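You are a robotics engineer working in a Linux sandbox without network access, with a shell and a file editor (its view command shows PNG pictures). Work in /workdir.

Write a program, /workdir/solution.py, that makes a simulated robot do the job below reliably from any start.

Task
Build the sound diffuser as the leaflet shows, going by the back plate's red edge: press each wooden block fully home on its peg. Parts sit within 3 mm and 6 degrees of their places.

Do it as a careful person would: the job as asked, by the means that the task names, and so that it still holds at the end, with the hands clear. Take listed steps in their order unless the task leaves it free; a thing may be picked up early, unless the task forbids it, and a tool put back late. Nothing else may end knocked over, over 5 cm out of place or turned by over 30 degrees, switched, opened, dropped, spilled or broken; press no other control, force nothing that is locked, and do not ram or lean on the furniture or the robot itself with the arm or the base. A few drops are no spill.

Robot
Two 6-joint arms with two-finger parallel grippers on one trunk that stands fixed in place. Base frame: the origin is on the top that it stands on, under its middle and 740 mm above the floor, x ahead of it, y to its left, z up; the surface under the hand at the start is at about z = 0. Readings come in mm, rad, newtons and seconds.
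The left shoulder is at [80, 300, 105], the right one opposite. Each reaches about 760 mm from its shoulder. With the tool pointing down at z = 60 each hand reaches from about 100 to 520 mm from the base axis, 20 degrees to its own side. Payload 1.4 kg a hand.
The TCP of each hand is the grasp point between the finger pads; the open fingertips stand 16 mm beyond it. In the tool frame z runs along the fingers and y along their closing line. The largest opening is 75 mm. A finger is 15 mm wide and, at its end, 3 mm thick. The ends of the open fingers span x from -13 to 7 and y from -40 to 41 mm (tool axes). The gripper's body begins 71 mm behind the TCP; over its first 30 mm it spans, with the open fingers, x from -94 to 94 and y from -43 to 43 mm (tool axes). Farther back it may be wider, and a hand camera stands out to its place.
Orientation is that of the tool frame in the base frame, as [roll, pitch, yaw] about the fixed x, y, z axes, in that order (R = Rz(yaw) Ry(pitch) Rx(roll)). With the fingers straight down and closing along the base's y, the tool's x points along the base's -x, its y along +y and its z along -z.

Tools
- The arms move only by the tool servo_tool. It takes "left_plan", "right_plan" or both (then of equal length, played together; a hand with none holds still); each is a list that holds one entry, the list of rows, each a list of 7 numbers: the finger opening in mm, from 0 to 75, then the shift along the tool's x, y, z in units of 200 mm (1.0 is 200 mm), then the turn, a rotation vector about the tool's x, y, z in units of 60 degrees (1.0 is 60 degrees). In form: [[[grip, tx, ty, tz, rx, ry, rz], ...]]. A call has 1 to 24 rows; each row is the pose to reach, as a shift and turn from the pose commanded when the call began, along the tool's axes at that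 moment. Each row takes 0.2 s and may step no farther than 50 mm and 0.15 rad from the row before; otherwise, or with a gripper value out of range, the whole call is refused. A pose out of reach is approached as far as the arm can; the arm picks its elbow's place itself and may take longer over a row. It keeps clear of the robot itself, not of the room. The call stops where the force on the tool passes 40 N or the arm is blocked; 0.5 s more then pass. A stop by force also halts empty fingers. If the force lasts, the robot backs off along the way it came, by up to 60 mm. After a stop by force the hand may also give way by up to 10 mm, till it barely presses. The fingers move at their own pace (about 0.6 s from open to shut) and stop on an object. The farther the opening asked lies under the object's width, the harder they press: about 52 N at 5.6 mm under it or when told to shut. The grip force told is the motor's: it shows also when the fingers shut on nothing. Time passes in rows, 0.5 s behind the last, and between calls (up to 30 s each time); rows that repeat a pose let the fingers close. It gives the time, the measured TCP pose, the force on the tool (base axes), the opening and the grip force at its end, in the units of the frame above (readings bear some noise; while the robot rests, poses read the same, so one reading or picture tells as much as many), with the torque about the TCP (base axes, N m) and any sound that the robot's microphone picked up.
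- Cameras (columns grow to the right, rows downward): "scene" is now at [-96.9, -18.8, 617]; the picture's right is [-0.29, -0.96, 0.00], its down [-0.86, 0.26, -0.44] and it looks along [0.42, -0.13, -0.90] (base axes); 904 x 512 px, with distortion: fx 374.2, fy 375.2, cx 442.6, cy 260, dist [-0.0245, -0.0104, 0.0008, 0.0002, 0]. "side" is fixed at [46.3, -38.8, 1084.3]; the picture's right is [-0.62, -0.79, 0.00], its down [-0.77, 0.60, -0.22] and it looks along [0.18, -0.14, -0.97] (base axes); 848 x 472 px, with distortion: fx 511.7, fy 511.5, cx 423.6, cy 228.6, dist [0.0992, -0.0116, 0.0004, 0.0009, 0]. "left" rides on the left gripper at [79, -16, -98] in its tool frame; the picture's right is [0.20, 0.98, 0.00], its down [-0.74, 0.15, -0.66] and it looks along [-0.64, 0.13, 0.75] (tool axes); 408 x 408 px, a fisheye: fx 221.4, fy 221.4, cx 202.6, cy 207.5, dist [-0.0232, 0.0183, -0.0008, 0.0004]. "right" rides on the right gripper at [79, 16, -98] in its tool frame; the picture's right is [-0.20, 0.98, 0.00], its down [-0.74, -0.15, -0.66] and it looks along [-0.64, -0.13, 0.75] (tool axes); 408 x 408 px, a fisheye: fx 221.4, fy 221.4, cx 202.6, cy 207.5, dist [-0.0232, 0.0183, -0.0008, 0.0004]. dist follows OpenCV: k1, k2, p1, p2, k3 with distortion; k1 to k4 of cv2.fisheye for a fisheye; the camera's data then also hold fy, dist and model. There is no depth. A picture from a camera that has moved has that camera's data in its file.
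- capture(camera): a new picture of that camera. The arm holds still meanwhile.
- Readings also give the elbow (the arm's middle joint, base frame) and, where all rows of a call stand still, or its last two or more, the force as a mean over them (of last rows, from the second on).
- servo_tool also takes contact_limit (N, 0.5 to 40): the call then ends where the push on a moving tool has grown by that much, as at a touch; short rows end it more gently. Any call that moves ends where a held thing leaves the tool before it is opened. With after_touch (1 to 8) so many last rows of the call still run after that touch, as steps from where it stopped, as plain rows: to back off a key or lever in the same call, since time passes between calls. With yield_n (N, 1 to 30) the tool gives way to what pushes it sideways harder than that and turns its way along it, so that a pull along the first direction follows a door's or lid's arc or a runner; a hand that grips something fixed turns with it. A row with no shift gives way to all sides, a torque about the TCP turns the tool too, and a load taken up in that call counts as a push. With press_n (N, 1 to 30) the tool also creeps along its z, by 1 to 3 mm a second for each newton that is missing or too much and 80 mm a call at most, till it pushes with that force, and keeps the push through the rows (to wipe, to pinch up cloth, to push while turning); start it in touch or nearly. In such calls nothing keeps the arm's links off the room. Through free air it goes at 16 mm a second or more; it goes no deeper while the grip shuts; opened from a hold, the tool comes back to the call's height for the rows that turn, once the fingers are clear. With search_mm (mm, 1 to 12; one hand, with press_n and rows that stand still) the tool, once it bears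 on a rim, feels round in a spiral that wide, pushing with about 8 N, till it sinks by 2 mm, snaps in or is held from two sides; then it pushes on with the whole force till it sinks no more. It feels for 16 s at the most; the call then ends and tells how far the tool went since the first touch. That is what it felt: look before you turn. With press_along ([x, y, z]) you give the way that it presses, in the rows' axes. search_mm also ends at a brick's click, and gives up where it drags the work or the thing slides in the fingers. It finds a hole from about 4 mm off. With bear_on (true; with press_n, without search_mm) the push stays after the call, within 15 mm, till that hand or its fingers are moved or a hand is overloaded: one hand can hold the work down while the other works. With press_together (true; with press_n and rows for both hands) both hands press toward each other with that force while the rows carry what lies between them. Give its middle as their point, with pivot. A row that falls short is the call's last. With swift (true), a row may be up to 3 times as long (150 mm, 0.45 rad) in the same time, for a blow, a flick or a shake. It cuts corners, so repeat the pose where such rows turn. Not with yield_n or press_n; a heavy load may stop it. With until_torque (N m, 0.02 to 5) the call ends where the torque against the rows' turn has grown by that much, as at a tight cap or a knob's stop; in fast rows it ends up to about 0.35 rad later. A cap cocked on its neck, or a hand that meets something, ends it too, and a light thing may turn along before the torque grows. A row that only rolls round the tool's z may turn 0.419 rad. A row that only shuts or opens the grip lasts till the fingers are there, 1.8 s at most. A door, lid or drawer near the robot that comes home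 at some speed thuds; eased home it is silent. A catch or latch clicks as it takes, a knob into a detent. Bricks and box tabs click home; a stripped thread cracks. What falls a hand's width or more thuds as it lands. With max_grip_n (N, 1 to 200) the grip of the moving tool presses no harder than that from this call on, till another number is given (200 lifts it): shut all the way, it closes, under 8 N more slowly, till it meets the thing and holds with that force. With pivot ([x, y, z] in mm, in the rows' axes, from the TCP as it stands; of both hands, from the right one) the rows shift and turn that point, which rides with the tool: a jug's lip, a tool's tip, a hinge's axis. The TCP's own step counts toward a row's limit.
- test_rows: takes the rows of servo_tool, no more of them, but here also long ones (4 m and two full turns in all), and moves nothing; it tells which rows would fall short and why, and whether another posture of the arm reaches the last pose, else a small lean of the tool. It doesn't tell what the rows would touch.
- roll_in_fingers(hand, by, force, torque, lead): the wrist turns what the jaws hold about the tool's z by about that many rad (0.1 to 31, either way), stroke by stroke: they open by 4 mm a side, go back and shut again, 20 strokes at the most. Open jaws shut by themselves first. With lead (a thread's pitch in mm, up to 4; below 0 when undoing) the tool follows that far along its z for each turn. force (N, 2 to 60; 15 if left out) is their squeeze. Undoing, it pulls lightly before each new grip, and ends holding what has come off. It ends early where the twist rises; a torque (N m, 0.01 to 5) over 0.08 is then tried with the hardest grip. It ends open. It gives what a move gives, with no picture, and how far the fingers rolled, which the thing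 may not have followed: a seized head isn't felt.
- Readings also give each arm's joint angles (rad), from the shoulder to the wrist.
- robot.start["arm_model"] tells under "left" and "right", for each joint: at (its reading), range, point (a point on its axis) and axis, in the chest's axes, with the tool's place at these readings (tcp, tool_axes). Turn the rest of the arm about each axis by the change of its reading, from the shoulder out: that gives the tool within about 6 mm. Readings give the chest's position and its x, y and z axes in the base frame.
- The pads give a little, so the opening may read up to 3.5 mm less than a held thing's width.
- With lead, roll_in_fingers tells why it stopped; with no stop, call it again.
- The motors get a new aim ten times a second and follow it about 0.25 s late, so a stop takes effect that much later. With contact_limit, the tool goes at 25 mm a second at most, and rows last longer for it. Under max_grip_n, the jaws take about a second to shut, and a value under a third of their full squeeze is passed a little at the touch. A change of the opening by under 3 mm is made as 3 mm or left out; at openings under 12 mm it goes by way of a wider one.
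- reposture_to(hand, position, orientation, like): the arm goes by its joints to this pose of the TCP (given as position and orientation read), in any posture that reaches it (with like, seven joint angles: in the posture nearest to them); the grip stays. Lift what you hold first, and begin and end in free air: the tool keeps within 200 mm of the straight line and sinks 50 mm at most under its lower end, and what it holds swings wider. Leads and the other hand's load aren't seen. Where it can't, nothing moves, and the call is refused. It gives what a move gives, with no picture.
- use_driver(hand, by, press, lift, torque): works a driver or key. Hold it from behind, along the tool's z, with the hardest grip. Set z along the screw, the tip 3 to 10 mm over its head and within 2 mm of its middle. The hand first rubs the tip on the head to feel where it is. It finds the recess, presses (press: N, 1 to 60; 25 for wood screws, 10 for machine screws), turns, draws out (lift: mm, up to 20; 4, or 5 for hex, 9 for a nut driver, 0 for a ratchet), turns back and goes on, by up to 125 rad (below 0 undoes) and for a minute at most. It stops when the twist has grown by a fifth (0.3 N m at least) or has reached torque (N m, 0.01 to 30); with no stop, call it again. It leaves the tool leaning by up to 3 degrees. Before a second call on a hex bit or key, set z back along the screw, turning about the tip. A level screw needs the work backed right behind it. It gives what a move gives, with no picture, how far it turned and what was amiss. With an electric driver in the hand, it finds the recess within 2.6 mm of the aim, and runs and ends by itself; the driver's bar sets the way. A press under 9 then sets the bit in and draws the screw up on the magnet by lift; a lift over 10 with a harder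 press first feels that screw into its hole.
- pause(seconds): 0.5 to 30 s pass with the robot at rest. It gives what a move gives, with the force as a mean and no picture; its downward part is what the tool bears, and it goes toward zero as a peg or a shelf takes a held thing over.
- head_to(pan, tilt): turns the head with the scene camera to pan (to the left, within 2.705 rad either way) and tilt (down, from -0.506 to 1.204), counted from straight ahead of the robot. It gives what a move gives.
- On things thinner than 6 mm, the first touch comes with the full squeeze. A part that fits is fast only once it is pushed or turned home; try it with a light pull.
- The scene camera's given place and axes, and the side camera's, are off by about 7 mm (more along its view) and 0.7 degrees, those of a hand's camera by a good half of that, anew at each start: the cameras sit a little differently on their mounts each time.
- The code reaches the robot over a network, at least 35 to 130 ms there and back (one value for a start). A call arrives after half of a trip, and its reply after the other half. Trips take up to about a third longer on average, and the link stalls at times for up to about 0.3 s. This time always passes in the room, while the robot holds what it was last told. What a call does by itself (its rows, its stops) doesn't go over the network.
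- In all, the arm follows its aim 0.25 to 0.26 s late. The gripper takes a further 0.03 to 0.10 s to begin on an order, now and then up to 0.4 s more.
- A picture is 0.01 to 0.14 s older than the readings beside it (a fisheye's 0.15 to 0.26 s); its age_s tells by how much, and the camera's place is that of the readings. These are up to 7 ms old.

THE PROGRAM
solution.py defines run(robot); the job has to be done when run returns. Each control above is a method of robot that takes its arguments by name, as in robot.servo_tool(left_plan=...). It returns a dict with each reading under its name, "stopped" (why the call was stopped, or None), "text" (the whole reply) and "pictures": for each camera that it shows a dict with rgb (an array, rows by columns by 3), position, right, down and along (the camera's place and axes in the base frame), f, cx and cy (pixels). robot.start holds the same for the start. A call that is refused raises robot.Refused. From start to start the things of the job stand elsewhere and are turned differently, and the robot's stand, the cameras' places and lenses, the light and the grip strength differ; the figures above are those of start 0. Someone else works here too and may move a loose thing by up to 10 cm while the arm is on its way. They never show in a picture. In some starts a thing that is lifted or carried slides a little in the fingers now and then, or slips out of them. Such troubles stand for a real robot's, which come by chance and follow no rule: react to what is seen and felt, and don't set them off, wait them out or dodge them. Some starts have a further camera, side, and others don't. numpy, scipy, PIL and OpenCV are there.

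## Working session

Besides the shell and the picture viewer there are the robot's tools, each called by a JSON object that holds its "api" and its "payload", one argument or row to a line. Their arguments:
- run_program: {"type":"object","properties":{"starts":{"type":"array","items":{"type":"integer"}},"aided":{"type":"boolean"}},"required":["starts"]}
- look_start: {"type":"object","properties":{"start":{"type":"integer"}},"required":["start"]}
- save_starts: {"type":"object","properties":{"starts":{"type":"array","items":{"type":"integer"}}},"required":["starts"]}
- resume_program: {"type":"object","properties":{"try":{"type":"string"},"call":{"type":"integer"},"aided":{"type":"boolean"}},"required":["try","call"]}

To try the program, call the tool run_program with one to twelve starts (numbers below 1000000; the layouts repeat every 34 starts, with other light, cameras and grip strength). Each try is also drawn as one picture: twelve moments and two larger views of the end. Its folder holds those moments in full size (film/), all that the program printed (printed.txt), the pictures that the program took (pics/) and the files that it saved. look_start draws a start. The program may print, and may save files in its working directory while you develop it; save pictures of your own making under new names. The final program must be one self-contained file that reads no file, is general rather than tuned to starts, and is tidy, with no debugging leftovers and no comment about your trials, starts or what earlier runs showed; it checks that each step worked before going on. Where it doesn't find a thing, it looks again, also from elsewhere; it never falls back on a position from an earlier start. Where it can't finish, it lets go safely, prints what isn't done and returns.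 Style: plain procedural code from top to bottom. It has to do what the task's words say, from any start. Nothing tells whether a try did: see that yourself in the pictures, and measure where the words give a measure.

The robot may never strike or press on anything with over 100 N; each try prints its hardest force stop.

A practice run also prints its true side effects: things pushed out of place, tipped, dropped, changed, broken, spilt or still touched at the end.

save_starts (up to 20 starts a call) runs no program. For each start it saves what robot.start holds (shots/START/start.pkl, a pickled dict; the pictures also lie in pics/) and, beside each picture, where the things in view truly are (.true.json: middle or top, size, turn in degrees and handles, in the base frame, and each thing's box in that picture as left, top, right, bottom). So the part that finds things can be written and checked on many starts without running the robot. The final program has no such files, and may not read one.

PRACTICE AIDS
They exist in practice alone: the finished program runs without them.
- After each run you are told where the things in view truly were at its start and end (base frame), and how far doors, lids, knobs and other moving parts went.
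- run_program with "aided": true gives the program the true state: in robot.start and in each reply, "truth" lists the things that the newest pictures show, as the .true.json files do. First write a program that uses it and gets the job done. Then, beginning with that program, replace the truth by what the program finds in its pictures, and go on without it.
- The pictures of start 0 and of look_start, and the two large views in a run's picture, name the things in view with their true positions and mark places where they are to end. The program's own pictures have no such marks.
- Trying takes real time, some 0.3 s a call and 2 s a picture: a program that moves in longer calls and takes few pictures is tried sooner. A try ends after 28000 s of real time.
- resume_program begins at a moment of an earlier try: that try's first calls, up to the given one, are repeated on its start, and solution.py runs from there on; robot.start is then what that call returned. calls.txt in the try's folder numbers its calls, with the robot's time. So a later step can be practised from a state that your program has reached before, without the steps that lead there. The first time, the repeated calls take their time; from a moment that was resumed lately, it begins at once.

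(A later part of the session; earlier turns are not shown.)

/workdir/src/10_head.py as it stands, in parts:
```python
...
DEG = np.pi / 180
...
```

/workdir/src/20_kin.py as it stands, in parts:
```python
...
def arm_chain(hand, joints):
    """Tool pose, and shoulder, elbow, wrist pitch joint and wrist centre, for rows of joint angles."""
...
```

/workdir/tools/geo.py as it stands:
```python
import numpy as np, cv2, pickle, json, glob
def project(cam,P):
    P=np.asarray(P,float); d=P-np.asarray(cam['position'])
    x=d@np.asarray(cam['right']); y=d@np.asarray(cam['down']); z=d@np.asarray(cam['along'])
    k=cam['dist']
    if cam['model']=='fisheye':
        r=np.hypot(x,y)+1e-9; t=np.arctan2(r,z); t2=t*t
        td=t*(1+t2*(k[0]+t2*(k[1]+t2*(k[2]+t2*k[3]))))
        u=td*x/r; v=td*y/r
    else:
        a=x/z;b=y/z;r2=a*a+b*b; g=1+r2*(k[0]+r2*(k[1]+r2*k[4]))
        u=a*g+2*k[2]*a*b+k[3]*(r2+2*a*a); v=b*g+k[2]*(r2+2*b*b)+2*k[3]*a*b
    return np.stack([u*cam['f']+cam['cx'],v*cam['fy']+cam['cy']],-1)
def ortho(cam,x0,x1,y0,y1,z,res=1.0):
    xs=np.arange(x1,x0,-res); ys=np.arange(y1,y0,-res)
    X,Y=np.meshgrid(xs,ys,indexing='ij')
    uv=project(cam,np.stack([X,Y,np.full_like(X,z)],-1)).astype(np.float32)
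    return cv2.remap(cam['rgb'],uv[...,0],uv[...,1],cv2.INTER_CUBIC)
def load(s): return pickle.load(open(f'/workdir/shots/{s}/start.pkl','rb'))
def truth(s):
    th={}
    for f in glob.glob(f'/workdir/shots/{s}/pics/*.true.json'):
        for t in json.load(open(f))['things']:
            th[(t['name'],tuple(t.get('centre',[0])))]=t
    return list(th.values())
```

```bash
cd /workdir && python - <<'E'
exec(open('tools/dev.py').read())
import re,collections
out=pickle.load(open('runs/008_start0/probe.pkl','rb'))
out=[o for o in out if 'joint' not in o[2].split('short by')[0] and not ('reaches the last pose' in o[2] and 'no clear' not in o[2])]
P=np.array([o[0] for o in out]); Q=np.array([o[1] for o in out]); bad=np.array(['short' in o[2] for o in out])
tool,(sh,el,pi,wr)=arm_chain('right',Q)
def seg(p,a,b):
    d=b-a; t=np.clip(((p-a)*d).sum(-1)/(d*d).sum(-1),0,1); return np.linalg.norm(p-a-t[...,None]*d,axis=-1)
def T(p): return tool[:,:3,:3]@np.array(p,float)+tool[:,:3,3]
parts={'tip':[T((0,s*31,12)) for s in(1,-1)],'cam':[T((79,16,-98))],'body':[T((x,s*48,-70)) for x in (0,-44,-88) for s in (1,-1,0)]+[T((x,s*40,-30)) for x in (0,-30) for s in (1,-1)],'motor':[T((-44,0,-110)),wr]}
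base0=np.array([60,-300,0.]); base1=np.array([60,-300,105.])
D=np.array([[np.min([seg(p,a,b) for p in ps],0) for a,b in((sh,el),(base0,base1),(sh,sh+1e-3))] for ps in parts.values()]) # part, link, n
print([[np.sort(D[i,j][~bad])[:3].round().tolist() for j in range(3)] for i in range(4)])
for r in (60,65,70,75,80,85):
  for rb in (70,75,80,85,90):
    m=np.minimum(np.minimum(D[:3,0].min(0)-r,D[:3,1].min(0)-rb),D[3,:2].min(0)-r-30)
    print((r,rb),'missed',(bad&(m>0)).sum(),'lost',(~bad&(m<0)).sum(),end=' | ')
  print()
m=np.minimum(np.minimum(D[:3,0].min(0)-70,D[:3,1].min(0)-80),D[3,:2].min(0)-100)
for i in np.nonzero(bad&(m>0))[0]: print(P[i,:3,3],Q[i]/DEG,D[:,:2,i].ravel().round(),out[i][2].split('short by')[1][:25])
E
```

```text
[[[69.0, 69.0, 70.0], [72.0, 75.0, 76.0], [69.0, 69.0, 70.0]], [[53.0, 57.0, 59.0], [75.0, 76.0, 77.0], [63.0, 63.0, 66.0]], [[53.0, 56.0, 56.0], [64.0, 66.0, 72.0], [53.0, 56.0, 56.0]], [[90.0, 109.0, 110.0], [109.0, 128.0, 128.0], [90.0, 109.0, 110.0]]]
(60, 70) missed 54 lost 13 | (60, 75) missed 52 lost 13 | (60, 80) missed 51 lost 25 | (60, 85) missed 48 lost 38 | (60, 90) missed 41 lost 49 | 
(65, 70) missed 51 lost 30 | (65, 75) missed 49 lost 30 | (65, 80) missed 48 lost 37 | (65, 85) missed 47 lost 46 | (65, 90) missed 40 lost 57 | 
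(70, 70) missed 46 lost 50 | (70, 75) missed 45 lost 50 | (70, 80) missed 45 lost 52 | (70, 85) missed 44 lost 54 | (70, 90) missed 40 lost 63 | 
(75, 70) missed 40 lost 71 | (75, 75) missed 40 lost 71 | (75, 80) missed 40 lost 73 | (75, 85) missed 40 lost 73 | (75, 90) missed 39 lost 74 | 
(80, 70) missed 38 lost 93 | (80, 75) missed 38 lost 93 | (80, 80) missed 38 lost 94 | (80, 85) missed 38 lost 94 | (80, 90) missed 37 lost 95 | 
(85, 70) missed 35 lost 113 | (85, 75) missed 35 lost 113 | (85, 80) missed 35 lost 113 | (85, 85) missed 35 lost 113 | (85, 90) missed 34 lost 113 | 
[ 183.49 -136.45   80.6 ] [ 56.81 -44.17 147.8   37.61  -7.07   8.72] [194. 211.  72.  90. 144. 163. 174. 189.]  25.0 mm and 0.087 rad; n
[135.34 -72.5  124.41] [ 93.17  -2.   111.69  84.11 -44.89 109.19] [193. 211. 251. 271. 173. 202. 222. 270.]  4.0 mm and 0.017 rad; no
[ 262.29 -338.6    53.15] [ -9.04 -48.53 157.16  28.18  -3.04   3.24] [205. 215.  74.  85. 138. 158. 144. 159.]  57.0 mm and 0.227 rad; n
[  92.94 -182.49   74.81] [109.38   3.54 129.9   79.23 -18.13 -25.88] [ 85.  91.  85. 142.  79.  98. 165. 190.]  27.0 mm and 0.279 rad; n
[ 49.4  -10.98  36.86] [ 95.42   7.12 116.3   57.32 -20.46  92.12] [251. 258. 301. 322. 219. 242. 254. 294.]  31.0 mm and 0.017 rad; n
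[ 45.55 -45.95  30.68] [ 63.19  12.83 128.06  52.3   34.33  67.43] [226. 226. 240. 276. 183. 201. 229. 254.]  21.0 mm and 0.07 rad; no
[  79.44 -148.56   93.2 ] [103.47  -4.22 122.31  78.45 -10.76 -32.17] [109. 126. 108. 159. 111. 131. 193. 222.]  11.0 mm and 0.105 rad; n
[  45.43 -150.96   32.71] [ 88.05 -25.89 144.55  61.32  -8.33  89.88] [130. 119. 183. 199.  82. 102. 136. 155.]  67.0 mm and 0.105 rad; n
[  97.78 -171.24   69.43] [116.99  -2.22 135.77  74.18 -23.92 -37.64] [101. 103. 107. 148.  80.  97. 153. 174.]  13.0 mm and 0.157 rad; n
[ 40.15 -95.7   91.27] [102.39 -11.92 122.18  66.94   4.29 -56.86] [161. 179. 162. 185. 149. 170. 219. 244.]  10.0 mm and 0.087 rad; n
[ 89.72 -62.82  84.25] [ 92.82  -7.4  120.64  66.78   0.97 -90.87] [192. 209. 242. 263. 172. 193. 225. 251.]  4.0 mm and 0.035 rad; no
[ 55.81 -46.07 100.24] [  92.35   -3.28  112.15   73.93   12.46 -102.76] [204. 223. 265. 290. 184. 212. 236. 274.]  20.0 mm and 0.192 rad; n
[  58.88 -149.06   65.66] [ 53.87 -27.98 143.85  67.47  16.94  78.66] [123. 126. 191. 204.  70.  89. 128. 146.]  22.0 mm and 0.087 rad; n
[ 21.32 -65.64  55.68] [ 91.95  -7.34 126.74  61.63  -4.16 104.09] [199. 209. 278. 297. 156. 175. 213. 236.]  19.0 mm and 0.035 rad; n
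[ 56.97  28.86 153.29] [102.14 -19.83 127.23  25.34 -29.6   24.54] [309. 328. 218. 237. 255. 273. 266. 299.]  9.0 mm and 0.017 rad; no
[  82.4  -143.98   27.49] [ 32.98 -10.03 151.06  54.04  30.77  62.26] [152. 134. 169. 183.  87.  95. 127. 146.]  23.0 mm and 0.105 rad; n
[  52.35 -142.92   26.58] [112.66 -37.12 153.56  48.77 -31.58  63.24] [153. 141. 123. 133.  80.  95. 127. 146.]  26.0 mm and 0.052 rad; n
[47.31 -9.89 37.41] [ 80.5   12.73 112.44  57.73   6.89  67.14] [253. 260. 270. 304. 220. 246. 262. 309.]  34.0 mm and 0.052 rad; n
[ 111.72 -119.37  125.25] [112.08   5.74 119.74  86.62 -33.37 -41.25] [141. 157. 145. 226. 123. 155. 191. 229.]  40.0 mm and 0.489 rad; n
[  94.75 -148.25   44.  ] [101.9   17.28 122.25  74.68 -16.99 -23.27] [129. 127. 102. 156. 126. 140. 202. 232.]  26.0 mm and 0.209 rad; n
[ 48.3  -97.93  44.28] [ 87.04  21.61 107.97  76.18   4.95  10.15] [185. 190. 131. 193. 187. 207. 242. 288.]  18.0 mm and 0.07 rad; no
[  66.08 -112.26   27.1 ] [124.74 -25.77 155.89  46.2  -25.91 -98.37] [181. 171. 190. 203.  88.  89. 122. 141.]  122.0 mm and 1.169 rad; 
[102.45 -83.45  44.31] [ 97.28  23.62 108.35  75.48 -17.06 -29.46] [187. 193. 144. 209. 178. 202. 243. 290.]  34.0 mm and 0.262 rad; n
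[ 66.9  -71.95  71.32] [112.75   7.39 118.25  69.26 -21.61 -54.17] [184. 197. 183. 228. 165. 191. 229. 260.]  60.0 mm and 0.541 rad; n
[ 89.21 -15.55  45.96] [ 81.63   5.44 115.94  55.77 -10.18  74.27] [247. 256. 275. 297. 214. 237. 257. 298.]  30.0 mm and 0.035 rad; n
[ 25.8  -66.17  50.62] [125.63   6.24 125.64  59.98 -25.87 -64.3 ] [200. 206. 200. 234. 168. 188. 223. 248.]  116.0 mm and 1.047 rad; 
[ 75.53 -95.68  66.33] [ 89.29  24.05 101.46  84.27  -3.07  -5.34] [181. 196. 114. 202. 186. 217. 239. 299.]  21.0 mm and 0.122 rad; n
[ 113.   -402.14   55.19] [-76.18  -1.53 130.77  72.66   5.7   13.87] [100.  99.  82. 120.  96. 114. 173. 195.]  38.0 mm and 0.279 rad; n
[ 41.96   5.03 109.55] [ 88.72 -26.3  140.11  16.7   11.04  -9.29] [291. 311. 159. 179. 233. 252. 232. 253.]  24.0 mm and 0.105 rad; n
[87.5  37.93 25.52] [102.56  12.42 121.18  36.07 -50.22  76.65] [310. 316. 312. 322. 256. 274. 269. 315.]  77.0 mm and 0.122 rad; n
[ 176.34 -123.94  119.65] [ 53.65 -49.23 143.67  39.66   4.94  -4.77] [200. 220.  70.  89. 154. 173. 188. 203.]  15.0 mm and 0.07 rad; no
[ 57.98  10.17 157.82] [83.32 11.17 84.6  83.8  -1.21 70.25] [247. 283. 270. 352. 215. 283. 253. 361.]  14.0 mm and 0.017 rad; n
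[ 51.81 -69.9   48.05] [106.41   7.81 117.58  63.59  -9.09 -44.99] [195. 202. 167. 201. 177. 200. 242. 273.]  39.0 mm and 0.279 rad; n
[  59.09 -144.85   28.49] [ 96.9   29.19 113.12  79.28  -4.72  -5.29] [150. 143.  97. 166. 158. 171. 221. 259.]  41.0 mm and 0.244 rad; n
[  96.96 -156.89   34.18] [ 97.72 -13.29 139.97  59.8   -7.74 -49.83] [129. 118. 118. 132.  89. 109. 160. 180.]  18.0 mm and 0.175 rad; n
[112.49 -76.31  42.47] [113.83  -0.54 141.86  46.69 -39.12 -77.42] [206. 207. 200. 224. 145. 156. 185. 204.]  71.0 mm and 0.82 rad; no
[ 45.69 -15.    33.43] [100.84  17.16 107.25  59.9   -3.72 -40.72] [256. 262. 195. 234. 227. 256. 268. 326.]  86.0 mm and 0.541 rad; n
[97.36 -6.64 35.07] [ 88.7   -7.   134.63  25.25 -18.51  31.8 ] [279. 287. 197. 214. 221. 240. 242. 269.]  6.0 mm and 0.017 rad; no
[ 111.46 -420.92   70.07] [-41.49 -25.62 138.4   80.26 -33.01 113.03] [ 96. 102. 162. 181.  70.  89. 135. 154.]  12.0 mm and 0.122 rad; n
[  65.67 -129.71   56.24] [ 80.7   21.95 110.49  81.91   5.47   7.94] [149. 157. 111. 184. 158. 180. 222. 267.]  4.0 mm and 0.017 rad; no
[110.51 -63.57 111.37] [114.08  -9.04 132.58  61.46 -41.25 -82.44] [206. 220. 224. 261. 141. 161. 196. 217.]  61.0 mm and 0.768 rad; n
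[72.12 29.89 86.81] [101.58  12.55 102.32  66.61 -41.86  92.21] [282. 302. 316. 343. 242. 278. 266. 337.]  75.0 mm and 0.087 rad; n
[133.01 -14.73 130.21] [100.97  15.04 100.64  79.71 -34.04 -63.81] [237. 265. 221. 317. 201. 257. 251. 317.]  5.0 mm and 0.052 rad; no
[ 77.81 -15.08  50.75] [ 92.32   4.82 115.95  59.36   5.06 -91.42] [244. 255. 273. 297. 213. 236. 253. 289.]  20.0 mm and 0.175 rad; n
[ 64.4  -47.83 138.54] [ 87.43  -3.55 103.74  84.58 -11.45 112.8 ] [204. 224. 305. 337. 173. 218. 234. 287.]  30.0 mm and 0.087 rad; n
```

```bash
cd /workdir && ls -la . src exp tools runs && cat src/10_head.py src/20_kin.py
```

```text
.:
total 76
drwxr-xr-x 10 agent agent  4096 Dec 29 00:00 .
drwxr-xr-x 22 root  root   4096 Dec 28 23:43 ..
drwxr-xr-x  2 agent agent  4096 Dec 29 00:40 exp
drwxr-xr-x  2 agent agent  4096 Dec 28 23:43 pics
drwxr-xr-x  8 agent agent  4096 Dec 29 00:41 runs
drwxr-xr-x 35 agent agent  4096 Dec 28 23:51 shots
-rw-r--r--  1 agent agent 34053 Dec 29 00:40 solution.py
drwxr-xr-x  2 agent agent  4096 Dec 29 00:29 src
drwxr-xr-x  3 agent agent  4096 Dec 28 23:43 start0
drwxr-xr-x  2 agent agent  4096 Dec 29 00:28 tools
drwxr-xr-x  2 agent agent  4096 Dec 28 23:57 v

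exp:
total 52
drwxr-xr-x  2 agent agent 4096 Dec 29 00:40 .
drwxr-xr-x 10 agent agent 4096 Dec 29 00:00 ..
-rw-r--r--  1 agent agent 2317 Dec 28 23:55 base.py
-rw-r--r--  1 agent agent 2993 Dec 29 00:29 base2.py
-rw-r--r--  1 agent agent 1228 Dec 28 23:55 e1.py
-rw-r--r--  1 agent agent 1697 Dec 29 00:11 e2.py
-rw-r--r--  1 agent agent 3119 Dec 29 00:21 e3.py
-rw-r--r--  1 agent agent 4491 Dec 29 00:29 e4.py
-rw-r--r--  1 agent agent 1245 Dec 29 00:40 e5.py
-rw-r--r--  1 agent agent 1790 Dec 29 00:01 kin.py
-rw-r--r--  1 agent agent 5659 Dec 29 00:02 vcore.py

runs:
total 32
drwxr-xr-x  8 agent agent 4096 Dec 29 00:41 .
drwxr-xr-x 10 agent agent 4096 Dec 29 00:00 ..
drwxr-xr-x  3 agent agent 4096 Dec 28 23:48 002_start1
drwxr-xr-x  4 agent agent 4096 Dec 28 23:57 004_start0
drwxr-xr-x  4 agent agent 4096 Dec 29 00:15 005_start0
drwxr-xr-x  4 agent agent 4096 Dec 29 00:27 006_start0
drwxr-xr-x  4 agent agent 4096 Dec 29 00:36 007_start0
drwxr-xr-x  4 agent agent 4096 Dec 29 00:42 008_start0

src:
total 44
drwxr-xr-x  2 agent agent  4096 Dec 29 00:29 .
drwxr-xr-x 10 agent agent  4096 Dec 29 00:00 ..
-rw-r--r--  1 agent agent  4643 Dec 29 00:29 10_head.py
-rw-r--r--  1 agent agent  3637 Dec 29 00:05 20_kin.py
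-rw-r--r--  1 agent agent 15952 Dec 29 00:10 30_see.py
-rw-r--r--  1 agent agent  5583 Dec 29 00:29 40_arm.py

tools:
total 40
drwxr-xr-x  2 agent agent 4096 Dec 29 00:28 .
drwxr-xr-x 10 agent agent 4096 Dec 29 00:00 ..
-rw-r--r--  1 agent agent 2094 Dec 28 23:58 cal1.py
-rw-r--r--  1 agent agent 3385 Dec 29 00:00 cal2.py
-rw-r--r--  1 agent agent 3166 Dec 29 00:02 col.py
-rw-r--r--  1 agent agent 1738 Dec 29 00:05 dev.py
-rw-r--r--  1 agent agent 1197 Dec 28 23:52 geo.py
-rw-r--r--  1 agent agent 1663 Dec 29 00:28 heldtest.py
-rw-r--r--  1 agent agent 1166 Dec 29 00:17 hys.py
-rw-r--r--  1 agent agent  595 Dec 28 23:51 mont.py
"""Build the sound diffuser: press fifteen wooden blocks onto the pegs of the back plate.

Units are mm and rad. Poses are 4x4 matrices in the base frame. A block's own z runs from its
socket to its top. All things are modelled as boxes, whose edges are fitted to the pictures.
"""
import functools

import cv2
import numpy as np
from scipy.spatial.transform import Rotation

# ---------------------------------------------------------------- the kit

# The leaflet's steps in their order, and its view from above (red edge at the bottom).
STEPS = ("beige", "orange", "teal", "brown")
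DESIGN = (("beige", "teal", "brown", "teal"),
          ("brown", None, "orange", "beige"),
          ("teal", "beige", "brown", "orange"),
          ("orange", "brown", "beige", "teal"))
LENGTH = {"beige": 25.0, "orange": 50.0, "teal": 75.0, "brown": 100.0}
SIDE = 41.6
PITCH = 45.0
CELLS = [(r, c) for r in range(4) for c in range(4) if DESIGN[r][c]]
PEG_XY = {(r, c): np.array([1.5 - r, 1.5 - c]) * PITCH for r, c in CELLS}
PEG_HALF, PLATE_HALF, STRIP = 7.7, 98.7, 8.0
BOARD_HALF = (135.0, 370.0)
BOARD_TOP, PLATE_TOP, PEG_TOP = 12.0, 30.9, 41.0

# Colours as seen beside the grey board: mean and spread of redness, yellowness and lightness.
MATERIALS = {
    "beige": ((0.057, 0.41, 0.10), (0.030, 0.065, 0.50)),
    "orange": ((0.410, 0.67, -0.45), (0.065, 0.140, 0.50)),
    "teal": ((-0.680, -0.03, -0.45), (0.150, 0.080, 0.55)),
    "brown": ((0.318, 0.28, -0.70), (0.048, 0.090, 0.50)),
    "red": ((0.950, 0.04, -0.45), (0.140, 0.080, 0.45)),
    "board": ((0.000, 0.00, 0.00), (0.030, 0.060, 0.45)),
    "plate": ((0.050, -0.01, -0.85), (0.040, 0.070, 0.40)),
    "table": ((0.193, 0.43, -0.25), (0.026, 0.060, 0.45)),
}
MATERIAL_INDEX = {name: i for i, name in enumerate(MATERIALS)}

EX, EY, EZ = np.eye(3)
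DEG = np.pi / 180


# ---------------------------------------------------------------- geometry

def rot(vector):
    return cv2.Rodrigues(np.asarray(vector, float))[0]


def rotvec(matrix):
    return Rotation.from_matrix(matrix).as_rotvec()


def frame(rotation, position):
    pose = np.eye(4)
    pose[:3, :3] = rotation
    pose[:3, 3] = position
    return pose


def shift(vector):
    return frame(np.eye(3), vector)


def inv(pose):
    return frame(pose[:3, :3].T, -pose[:3, :3].T @ pose[:3, 3])


def apply(pose, points):
    return points @ pose[:3, :3].T + pose[:3, 3]


def nudge(pose, step):
    """Shift a pose and turn it about its own origin, both along the base axes."""
    return frame(rot(step[3:]) @ pose[:3, :3], pose[:3, 3] + step[:3])


def offset(to, origin):
    """The step that nudges one pose onto another."""
    return np.r_[to[:3, 3] - origin[:3, 3], rotvec(to[:3, :3] @ origin[:3, :3].T)]


def spread(shifts, degrees, axes=np.eye(3)):
    """Covariance of a pose from its standard deviations along the given axes."""
    both = np.kron(np.eye(2), axes)
    return both @ np.diag(np.r_[np.ones(3) * shifts, np.ones(3) * degrees * DEG] ** 2) @ both.T


def make_box(kind, pose, half, cov=None):
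    return {"kind": kind, "pose": pose, "half": np.array(half, float), "cov": cov}


def make_block(kind, pose, cov=None):
    return make_box(kind, pose, (SIDE / 2, SIDE / 2, LENGTH[kind] / 2 - 0.15), cov)


def span_box(kind, origin, low, high):
    low, high = np.array(low, float), np.array(high, float)
    return make_box(kind, origin @ shift((low + high) / 2), (high - low) / 2)


def corners(box):
    signs = np.array([(x, y, z) for x in (-1, 1) for y in (-1, 1) for z in (-1, 1)])
    return apply(box["pose"], signs * box["half"])


def stack(boxes):
    return np.array([b["pose"] for b in boxes]), np.array([b["half"] for b in boxes])


def ray_entry(eye, points, boxes):
    """Where the ray from the eye to each point enters each box, as a fraction of the way."""
    poses, halves = stack(boxes)
    origin = np.einsum("nij,ni->jn", poses[:, :3, :3], eye - poses[:, :3, 3])
    near, far = 0.0, np.inf
    for axis in range(3):
        way = (points - eye) @ poses[:, :3, axis].T + 1e-9
        middle, reach = -origin[axis] / way, (halves[:, axis] + 0.2) / np.abs(way)
        near, far = np.maximum(near, middle - reach), np.minimum(far, middle + reach)
    return np.where(near < far, near, np.inf)


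def box_distance(points, box):
    """Signed distance of points from a box."""
    excess = np.abs((points - box["pose"][:3, 3]) @ box["pose"][:3, :3]) - box["half"]
    x, y, z = excess[..., 0], excess[..., 1], excess[..., 2]
    outside = np.sqrt(np.maximum(x, 0) ** 2 + np.maximum(y, 0) ** 2 + np.maximum(z, 0) ** 2)
    return outside + np.minimum(np.maximum(np.maximum(x, y), z), 0)


# ---------------------------------------------------------------- the arms

HANDS = ("right", "left")
ARM_BASE = {"left": np.array([60.0, 300.0, 0.0]), "right": np.array([60.0, -300.0, 0.0])}
SHOULDER_OUT, SHOULDER_UP = 20.0, 105.1
UPPER_ARM, FOREARM, FOREARM_BEND, WRIST_LINK = 264.0, 252.25, 0.2402, 74.1
WRIST_IN_TOOL = np.array([-44.2, 0.0, -166.3])
JOINT_RANGE = np.array([[-2.3, 2.3], [-1.536, 2.059], [0.035, 3.054],
                        [-1.536, 1.536], [-1.536, 1.536], [-2.059, 2.059]])


def arm_chain(hand, joints):
    """Tool pose, and shoulder, elbow, wrist pitch joint and wrist centre, for rows of joint angles."""
    q = np.asarray(joints, float)[..., None]
    out = np.cos(q[..., 0, :]) * EX + np.sin(q[..., 0, :]) * EY
    across = np.cos(q[..., 0, :]) * EY - np.sin(q[..., 0, :]) * EX
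    bend = q[..., 1, :] + q[..., 2, :]
    upper, fore, link = (np.sin(a) * out + np.cos(a) * EZ
                         for a in (q[..., 1, :], bend - FOREARM_BEND, bend + q[..., 3, :]))
    shoulder = ARM_BASE[hand] + SHOULDER_OUT * out + SHOULDER_UP * EZ
    elbow = shoulder + UPPER_ARM * upper
    pitch = elbow + FOREARM * fore
    wrist = pitch + WRIST_LINK * link
    cos, sin = np.cos(q[..., 4, :]), np.sin(q[..., 4, :])
    x, y, z = np.cross(across, link), cos * across - sin * link, cos * link + sin * across
    cos, sin = np.cos(q[..., 5, :]), np.sin(q[..., 5, :])
    tool = np.zeros(q.shape[:-2] + (4, 4))
    tool[..., 3, 3] = 1
    tool[..., :3, :3] = np.stack([cos * x + sin * y, cos * y - sin * x, z], -1)
    tool[..., :3, 3] = wrist - tool[..., :3, :3] @ WRIST_IN_TOOL
    return tool, (shoulder, elbow, pitch, wrist)


def fk(hand, joints):
    return arm_chain(hand, joints)[0]


def ik(hand, tool):
    """Joint angles for tool poses; a pose out of reach gets an elbow angle out of range."""
    x, y, z = (tool[..., :3, i] for i in range(3))
    wrist = tool[..., :3, 3] + tool[..., :3, :3] @ WRIST_IN_TOOL - ARM_BASE[hand]
    swing = np.arctan2(wrist[..., 1], wrist[..., 0])
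    cos, sin = np.cos(swing), np.sin(swing)
    link = np.arctan2(z[..., 0] * cos + z[..., 1] * sin, z[..., 2]) % (2 * np.pi)
    yaw = np.arcsin(np.clip(z[..., 1] * cos - z[..., 0] * sin, -1, 1))
    level = np.stack([np.cos(link) * cos, np.cos(link) * sin, -np.sin(link)], -1)
    roll = np.arctan2(-(y * level).sum(-1), (x * level).sum(-1))
    out = np.hypot(wrist[..., 0], wrist[..., 1]) - WRIST_LINK * np.sin(link) - SHOULDER_OUT
    up = wrist[..., 2] - WRIST_LINK * np.cos(link) - SHOULDER_UP
    stretch = (out ** 2 + up ** 2 - UPPER_ARM ** 2 - FOREARM ** 2) / (2 * UPPER_ARM * FOREARM)
    fold = np.arccos(np.clip(stretch, -1, 1))
    lean = np.arctan2(out, up) - np.arctan2(FOREARM * np.sin(fold), UPPER_ARM + FOREARM * np.cos(fold))
    elbow = np.where(np.abs(stretch) < 1, fold + FOREARM_BEND, -9.0)
    return np.stack([swing, lean, elbow, link - lean - elbow, yaw, roll], -1)


def joint_room(joints):
    """How far the joints are from the nearest end of their ranges."""
    return np.minimum(joints - JOINT_RANGE[:, 0], JOINT_RANGE[:, 1] - joints).min(-1)


def jacobian(hand, joints, local=np.eye(4)):
    """Step of a frame that rides on the tool per unit of each joint angle."""
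    poses = fk(hand, joints + np.vstack([np.zeros(6), np.eye(6) * 1e-4])) @ local
    turns = rotvec(poses[1:, :3, :3] @ poses[0, :3, :3].T)
    return np.hstack([poses[1:, :3, 3] - poses[0, :3, 3], turns]).T / 1e-4


def tool_axes(heading, lean):
    """Fingers down, leaning by an angle toward the heading, with the camera behind them."""
    return rot(heading * EZ) @ rot(-lean * EY) @ np.diag([-1.0, 1.0, -1.0])
```

```bash
cd /workdir && cat src/30_see.py
```

```text
# ---------------------------------------------------------------- pictures

def make_view(picture):
    u, _, v = np.linalg.svd(np.array([picture["right"], picture["down"], picture["along"]], float).T)
    rgb = np.asarray(picture["rgb"]).astype(np.float32)
    view = {"pose": frame(u @ v, picture["position"]), "cov": None,
            "rgb": cv2.GaussianBlur(rgb, (0, 0), 0.6),
            "focal": np.array([picture["f"], picture.get("fy", picture["f"])]),
            "centre": np.array([picture["cx"], picture["cy"]]),
            "dist": np.r_[picture.get("dist", []), np.zeros(5)],
            "fisheye": picture.get("model") == "fisheye"}
    usable = np.zeros(rgb.shape[:2], np.uint8)
    usable[4:-4, 4:-4] = 1
    if view["fisheye"]:
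        rows, columns = np.indices(usable.shape)
        usable[np.hypot(columns - picture["cx"], rows - picture["cy"]) > 1.07 * picture["f"]] = 0
    view["usable"] = usable
    return view


def project(view, points):
    local = (points - view["pose"][:3, 3]) @ view["pose"][:3, :3]
    x, y, z, k = local[..., 0], local[..., 1], local[..., 2], view["dist"]
    if view["fisheye"]:
        radius = np.hypot(x, y) + 1e-9
        angle = np.arctan2(radius, z)
        s = np.minimum(angle * angle, 2.0)
        gain = angle * (1 + s * (k[0] + s * (k[1] + s * (k[2] + s * k[3])))) / radius
        u, v = gain * x, gain * y
    else:
        x, y = x / np.maximum(z, 1.0), y / np.maximum(z, 1.0)
        s = np.minimum(x * x + y * y, 2.5)
        gain = 1 + s * (k[0] + s * (k[1] + s * k[4]))
        u = x * gain + 2 * k[2] * x * y + k[3] * (s + 2 * x * x)
        v = y * gain + k[2] * (s + 2 * y * y) + 2 * k[3] * x * y
    return np.stack([u, v], -1) * view["focal"] + view["centre"]


def interpolate(image, pixels):
    flat = pixels.reshape(-1, 2).astype(np.float32)
    grid = np.concatenate([flat, np.zeros((1024 - len(flat) % 1024, 2), np.float32)]).reshape(-1, 1024, 2)
    values = cv2.remap(image, grid, None, cv2.INTER_LINEAR, borderMode=cv2.BORDER_REPLICATE)
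    return values.reshape((-1,) + image.shape[2:])[:len(flat)].reshape(pixels.shape[:-1] + image.shape[2:])


def nearest(image, pixels, *channel):
    columns = np.clip(pixels[..., 0] + 0.5, 0, image.shape[1] - 1).astype(int)
    rows = np.clip(pixels[..., 1] + 0.5, 0, image.shape[0] - 1).astype(int)
    return image[(rows, columns) + channel]


def blot(view, points, margin):
    """Mark the part of a picture that the hull of some points covers as unusable."""
    pairs = np.array(np.triu_indices(len(points), 1))
    parts = np.linspace(0, 1, 5)[:, None, None]
    pixels = project(view, points[pairs[0]] * parts + points[pairs[1]] * (1 - parts))
    hull = cv2.convexHull(np.clip(pixels, -3000, 3000).reshape(-1, 2).round().astype(np.int32))
    cv2.fillConvexPoly(view["usable"], hull, 0)
    cv2.polylines(view["usable"], [hull], True, 0, 2 * margin + 1)


def in_sight(view, points, boxes):
    """Which points lie in the usable picture with no box before them."""
    seen = nearest(view["usable"], project(view, points)) > 0
    if boxes:
        eye = view["pose"][:3, 3]
        seen &= ray_entry(eye, points, boxes).min(1) > 1 - 1.5 / np.linalg.norm(points - eye, axis=1)
    return seen


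def board_colour(view, plate, boxes):
    """Colour of the grey board in a picture, or None if too little of it shows."""
    x, y = np.meshgrid(np.arange(-120, 121, 12.0), np.r_[-355:-120:12.0, 125:356:12.0])
    points = apply(plate, np.c_[x.ravel(), y.ravel(), np.full(x.size, BOARD_TOP + 1)])
    colours = np.log(nearest(view["rgb"], project(view, points[in_sight(view, points, boxes)])) + 4)
    colours = colours[np.ptp(colours, axis=1) < 0.35]
    if len(colours) < 60:
        return None
    light = colours.mean(1, keepdims=True)
    return np.exp(np.median(colours - light, 0) + np.median(light))


def read_colours(view, white):
    """Give each pixel its probability of showing each material."""
    rgb = cv2.GaussianBlur(view["rgb"], (0, 0), 0.6) + 4
    logs = np.log(rgb / white.astype(np.float32))
    light = logs.mean(-1)
    yellow = logs[..., 1] - logs[..., 2]
    features = (logs[..., 0] - logs[..., 1] - 0.35 * yellow, yellow + 0.12 * light, light)
    grain = (1.2 / rgb[..., 1]) ** 2
    odds = []
    for means, sigmas in MATERIALS.values():
        variances = [grain + s * s for s in sigmas]
        distance = sum((f - m) ** 2 / v for f, m, v in zip(features, means, variances))
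        odds.append((1 + distance / 6) ** -4.5 / np.sqrt(variances[0] * variances[1] * variances[2]))
    odds = np.stack(odds, -1)
    view["material"] = odds / (odds.sum(-1, keepdims=True) + 0.15)
    view["white"] = white


# ---------------------------------------------------------------- fitting boxes to pictures

EDGE_SAMPLES = 8
ALONG_EDGE = np.exp(-0.5 * (np.subtract.outer(np.arange(EDGE_SAMPLES), np.arange(EDGE_SAMPLES)) / 1.5) ** 2)


@functools.lru_cache(maxsize=None)
def edge_model(half):
    """Pieces of a box's edges: sample points, normals of the two faces, direction."""
    points, normals, directions = [], [], []
    for a in range(3):
        b, c, axes = (a + 1) % 3, (a + 2) % 3, np.eye(3)
        pieces = int(np.ceil(half[a] / 26))
        steps = np.linspace(-1, 1, pieces * EDGE_SAMPLES) * (half[a] - min(2.5, 0.3 * half[a]))
        for first in (axes[b], -axes[b]):
            for second in (axes[c], -axes[c]):
                for row in steps.reshape(pieces, EDGE_SAMPLES):
                    points.append(row[:, None] * axes[a] + half[b] * first + half[c] * second)
                    normals.append((first, second))
                    directions.append(axes[a])
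    return np.array(points), np.array(normals), np.array(directions)


def visible_edges(view, boxes, others):
    """The edges of the boxes as a view should show them; the other boxes only hide things."""
    eye, parts = view["pose"][:3, 3], []
    for i, box in enumerate(boxes):
        points, normals, directions = edge_model(tuple(box["half"]))
        axes = box["pose"][:3, :3]
        to_eye = (eye - box["pose"][:3, 3]) @ axes - points[:, EDGE_SAMPLES // 2]
        facing = np.einsum("sjk,sk->sj", normals, to_eye) / np.linalg.norm(to_eye, axis=1)[:, None]
        outline = facing.min(1) < 0
        keep = (facing.max(1) > 0) & (outline | ((facing.min(1) > 0.15) & (box["half"][0] > 10)))
        if box["kind"] not in LENGTH:
            keep &= normals[:, :, 2].max(1) > 0
            outline = keep
        parts.append((np.full(keep.sum(), i), apply(box["pose"], points[keep]), directions[keep] @ axes.T,
                      normals[keep].sum(1) @ axes.T, outline[keep]))
    owner, points, direction, outward, outline = (np.concatenate(p) for p in zip(*parts))
    pixels = project(view, points)
    seen = nearest(view["usable"], pixels) > 0
    shown = seen.sum(1) > 1
    owner, points, direction, outward, outline, pixels, seen = (
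        a[shown] for a in (owner, points, direction, outward, outline, pixels, seen))
    along = project(view, points + 0.5 * direction[:, None]) - pixels
    normal = along[..., ::-1] * (1, -1) / (np.linalg.norm(along, axis=-1, keepdims=True) + 1e-9)
    side = ((project(view, points + 0.5 * outward[:, None]) - pixels) * normal).sum(-1, keepdims=True)
    kinds = np.array([MATERIAL_INDEX.get(b["kind"], -1) for b in boxes + others])
    outline = np.repeat(outline[:, None], EDGE_SAMPLES, 1)
    for grow in (0.8, -0.8):
        probes = (points + grow * outward[:, None]).reshape(-1, 3)
        entry = ray_entry(eye, probes, boxes + others)
        entry[np.arange(len(probes)), np.repeat(owner, EDGE_SAMPLES)] = np.inf
        first = entry.min(1).reshape(seen.shape)
        seen = seen & (first > 1 - 2.5 / np.linalg.norm(points - eye, axis=-1))
        if grow > 0:
            behind = kinds[entry.argmin(1)].reshape(seen.shape)
            outline = outline & ~(np.isfinite(first) & (behind == kinds[owner][:, None]))
    spacing = np.linalg.norm(pixels[:, -1] - pixels[:, 0], axis=-1) / (EDGE_SAMPLES - 1)
    return {"owner": owner, "points": points, "pixels": pixels, "normal": normal * np.where(side < 0, -1, 1),
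            "outline": outline, "seen": seen, "material": kinds[owner],
            "share": seen * np.minimum(spacing / 4, 1)[:, None]}


def find_edges(view, edges, reach):
    """How many pixels off each expected edge the real one lies, and how well it shows."""
    steps = np.arange(-reach - 2.5, reach + 2.6, 0.5)
    normal = edges["normal"][:, :, None]
    pixels = edges["pixels"][:, :, None] + normal * steps[:, None]
    blend = ALONG_EDGE * edges["seen"][:, None, :]
    blend = blend / (blend.sum(-1, keepdims=True) + 1e-6)
    sideways = normal[..., ::-1] * (0.8, -0.8)
    colours = (interpolate(view["rgb"], pixels + sideways) + interpolate(view["rgb"], pixels - sideways)) / 2
    colours = (blend @ colours.reshape(len(blend), EDGE_SAMPLES, 3 * len(steps))).reshape(colours.shape)
    slope = np.linalg.norm(colours[:, :, 2:] - colours[:, :, :-2], axis=-1)
    before, here, after = slope[..., 2:-4], slope[..., 3:-3], slope[..., 4:-2]
    contrast = here / (colours[:, :, 4:-4].mean(-1) + 0.3 * view["white"].mean())
    own = blend @ nearest(view["material"], pixels, edges["material"][:, None, None])
    inner, outer = own[..., :-8], own[..., 8:]
    likely = (0.08 + inner) * np.where(edges["outline"][..., None], 1.15 - outer, 0.3 + 0.7 * outer)
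    score = np.sqrt(contrast) * likely * np.exp(-0.5 * (steps[4:-4] / reach) ** 2) * (here >= before) * (here >= after)
    best = score.argmax(-1)[..., None]
    before, here, after, contrast, likely, score = (
        np.take_along_axis(a, best, -1)[..., 0] for a in (before, here, after, contrast, likely, score))
    fraction = np.clip(0.5 * (before - after) / np.minimum(before - 2 * here + after, -1e-9), -0.5, 0.5)
    quality = np.clip((contrast - 0.025) / 0.1, 0, 1) * np.minimum(0.15 + 1.7 * likely, 1) * (score > 0)
    return steps[4:-4][best[..., 0]] + 0.5 * fraction, quality * edges["seen"]


def fit(views, boxes, others, reaches):
    """Move those views and boxes that have a covariance till the boxes' edges match the pictures.

    Each box gets "shown", how much of its edges is in view, and "support", the part that was found.
    Returns the new covariances of what was moved, views first.
    """
    movers = [m for m in views + boxes if m["cov"] is not None]
    column = {id(m): 6 * i for i, m in enumerate(movers)}
    guesses = [m["pose"] for m in movers]
    prior = np.zeros((6 * len(movers), 6 * len(movers)))
    for i, mover in enumerate(movers):
        prior[6 * i:6 * i + 6, 6 * i:6 * i + 6] = np.linalg.inv(mover["cov"])
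    for reach in reaches:
        parts = []
        for view in views:
            edges = visible_edges(view, boxes, others)
            gap, quality = find_edges(view, edges, reach)
            seen = edges["seen"]
            points, normal = edges["points"][seen], edges["normal"][seen]
            owner = edges["owner"][np.nonzero(seen)[0]]
            pull = ((project(view, points + 0.1 * np.eye(3)[:, None]) - edges["pixels"][seen]) * normal).sum(-1).T / 0.1
            slopes = np.zeros((len(points), len(prior)))
            for mover, rows, sign in [(view, owner >= 0, -1)] + [(b, owner == i, 1) for i, b in enumerate(boxes)]:
                if id(mover) in column and rows.any():
                    lever = np.cross(points[rows] - mover["pose"][:3, 3], pull[rows])
                    slopes[rows, column[id(mover)]:column[id(mover)] + 6] = sign * np.hstack([pull[rows], lever])
            parts.append((slopes, gap[seen], quality[seen], edges["share"][seen], owner))
        slopes, gap, quality, share, owner = (np.concatenate(p) for p in zip(*parts))
        drift = np.concatenate([offset(g, m["pose"]) for g, m in zip(guesses, movers)] + [[]])
        step, scale = np.zeros(len(prior)), max(0.45, reach / 4)
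        for width in (3 * scale, 1.5 * scale, scale, scale):
            weight = quality * share / (1 + ((gap - slopes @ step) / width) ** 2) ** 2 / scale ** 2
            information = slopes.T @ (slopes * weight[:, None]) + prior
            step = np.linalg.solve(information, slopes.T @ (weight * gap) + prior @ drift)
        for i, mover in enumerate(movers):
            mover["pose"] = nudge(mover["pose"], step[6 * i:6 * i + 6])
    found = np.minimum(2 * quality, 1) * np.exp(-0.5 * ((gap - slopes @ step) / 0.7) ** 2)
    for i, box in enumerate(boxes):
        box["shown"] = share[owner == i].sum()
        box["support"] = (share * found)[owner == i].sum() / (box["shown"] + 1e-6)
    covariance = np.linalg.inv(information)
    return [covariance[6 * i:6 * i + 6, 6 * i:6 * i + 6] for i in range(len(movers))]


def aim_view(view, boxes, others, reach):
    """Turn a view coarsely, so that the boxes' outlines enclose their colours."""
    edges = visible_edges(view, boxes, others)
    use = edges["seen"] & edges["outline"]
    if use.sum() < 20:
        return
    pick = np.linspace(0, use.sum() - 1, min(use.sum(), 350)).astype(int)
    points, normal, share = (edges[k][use][pick] for k in ("points", "normal", "share"))
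    material = edges["material"][np.nonzero(use)[0]][pick]
    values, vectors = np.linalg.eigh(view["cov"])
    origin, random = view["pose"], np.random.default_rng(0)
    best = np.zeros(6)
    for width, band in ((1.0, reach), (0.45, 0.6 * reach), (0.2, 2.5), (0.1, 2.0)):
        tries = best + np.vstack([np.zeros(6), width * random.standard_normal((250, 6))])
        steps = (tries * np.sqrt(values)) @ vectors.T
        turns = Rotation.from_rotvec(steps[:, 3:]).as_matrix()
        pixels = project(view, (points - origin[:3, 3] - steps[:, None, :3]) @ turns + origin[:3, 3])
        inner = nearest(view["material"], pixels - band * normal, material)
        outer = nearest(view["material"], pixels + band * normal, material)
        best = tries[((inner * (1.2 - outer)) @ share / share.sum() - 0.004 * (tries ** 2).sum(1)).argmax()]
    view["pose"] = nudge(origin, vectors @ (best * np.sqrt(values)))


def plate_boxes(plate, cells):
    """The back plate, its red edge and the pegs in the given cells."""
    edge = STRIP - PLATE_HALF
    boxes = [span_box("plate", plate, (edge, -PLATE_HALF, BOARD_TOP), (PLATE_HALF, PLATE_HALF, PLATE_TOP)),
             span_box("red", plate, (-PLATE_HALF, -PLATE_HALF, BOARD_TOP), (edge, PLATE_HALF, PLATE_TOP))]
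    for cell in cells:
        peg = plate @ shift(np.r_[PEG_XY[cell], (PLATE_TOP + PEG_TOP) / 2])
        boxes.append(make_box("beige", peg, (PEG_HALF, PEG_HALF, (PEG_TOP - PLATE_TOP) / 2)))
    return boxes


def find_plate(view):
    """Rough pose of the back plate, by its pegs and its red edge; None if it isn't in the picture."""
    xs, ys = np.arange(-50, 750, 2.0), np.arange(-800, 800, 2.0)
    x, y = np.meshgrid(xs, ys, indexing="ij")
    pixels = project(view, np.stack([x, y, np.full_like(x, (PLATE_TOP + PEG_TOP) / 2)], -1))
    above = np.log(interpolate(view["rgb"], pixels) + 8)
    light = cv2.GaussianBlur(above[..., :2].mean(-1), (0, 0), 1.2)
    ring = cv2.circle(np.zeros((23, 23), np.uint8), (11, 11), 10, 1, 1)
    pegs = cv2.GaussianBlur(np.clip(light - cv2.dilate(light, ring), 0, 0.6) * nearest(view["usable"], pixels), (0, 0), 1)
    red = cv2.GaussianBlur(np.clip(above[..., 0] - above[..., 1] - 0.6, 0, 0.5), (0, 0), 1.5)
    marks = ((pegs, np.array(list(PEG_XY.values()))), (red, np.array([(-100, y) for y in (-75, -25, 25, 75)])))
    best, plate, rim = 3.0, None, 70
    for heading in np.arange(0, 360, 3) * DEG:
        axes = rot(heading * EZ)
        score = sum(image[rim + i:i - rim, rim + j:j - rim]
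                    for image, points in marks for i, j in np.round(points @ axes[:2, :2].T / 2).astype(int))
        if score.max() > best:
            i, j = np.unravel_index(score.argmax(), score.shape)
            best, plate = score.max(), frame(axes, (xs[i + rim], ys[j + rim], 0))
    return plate
```

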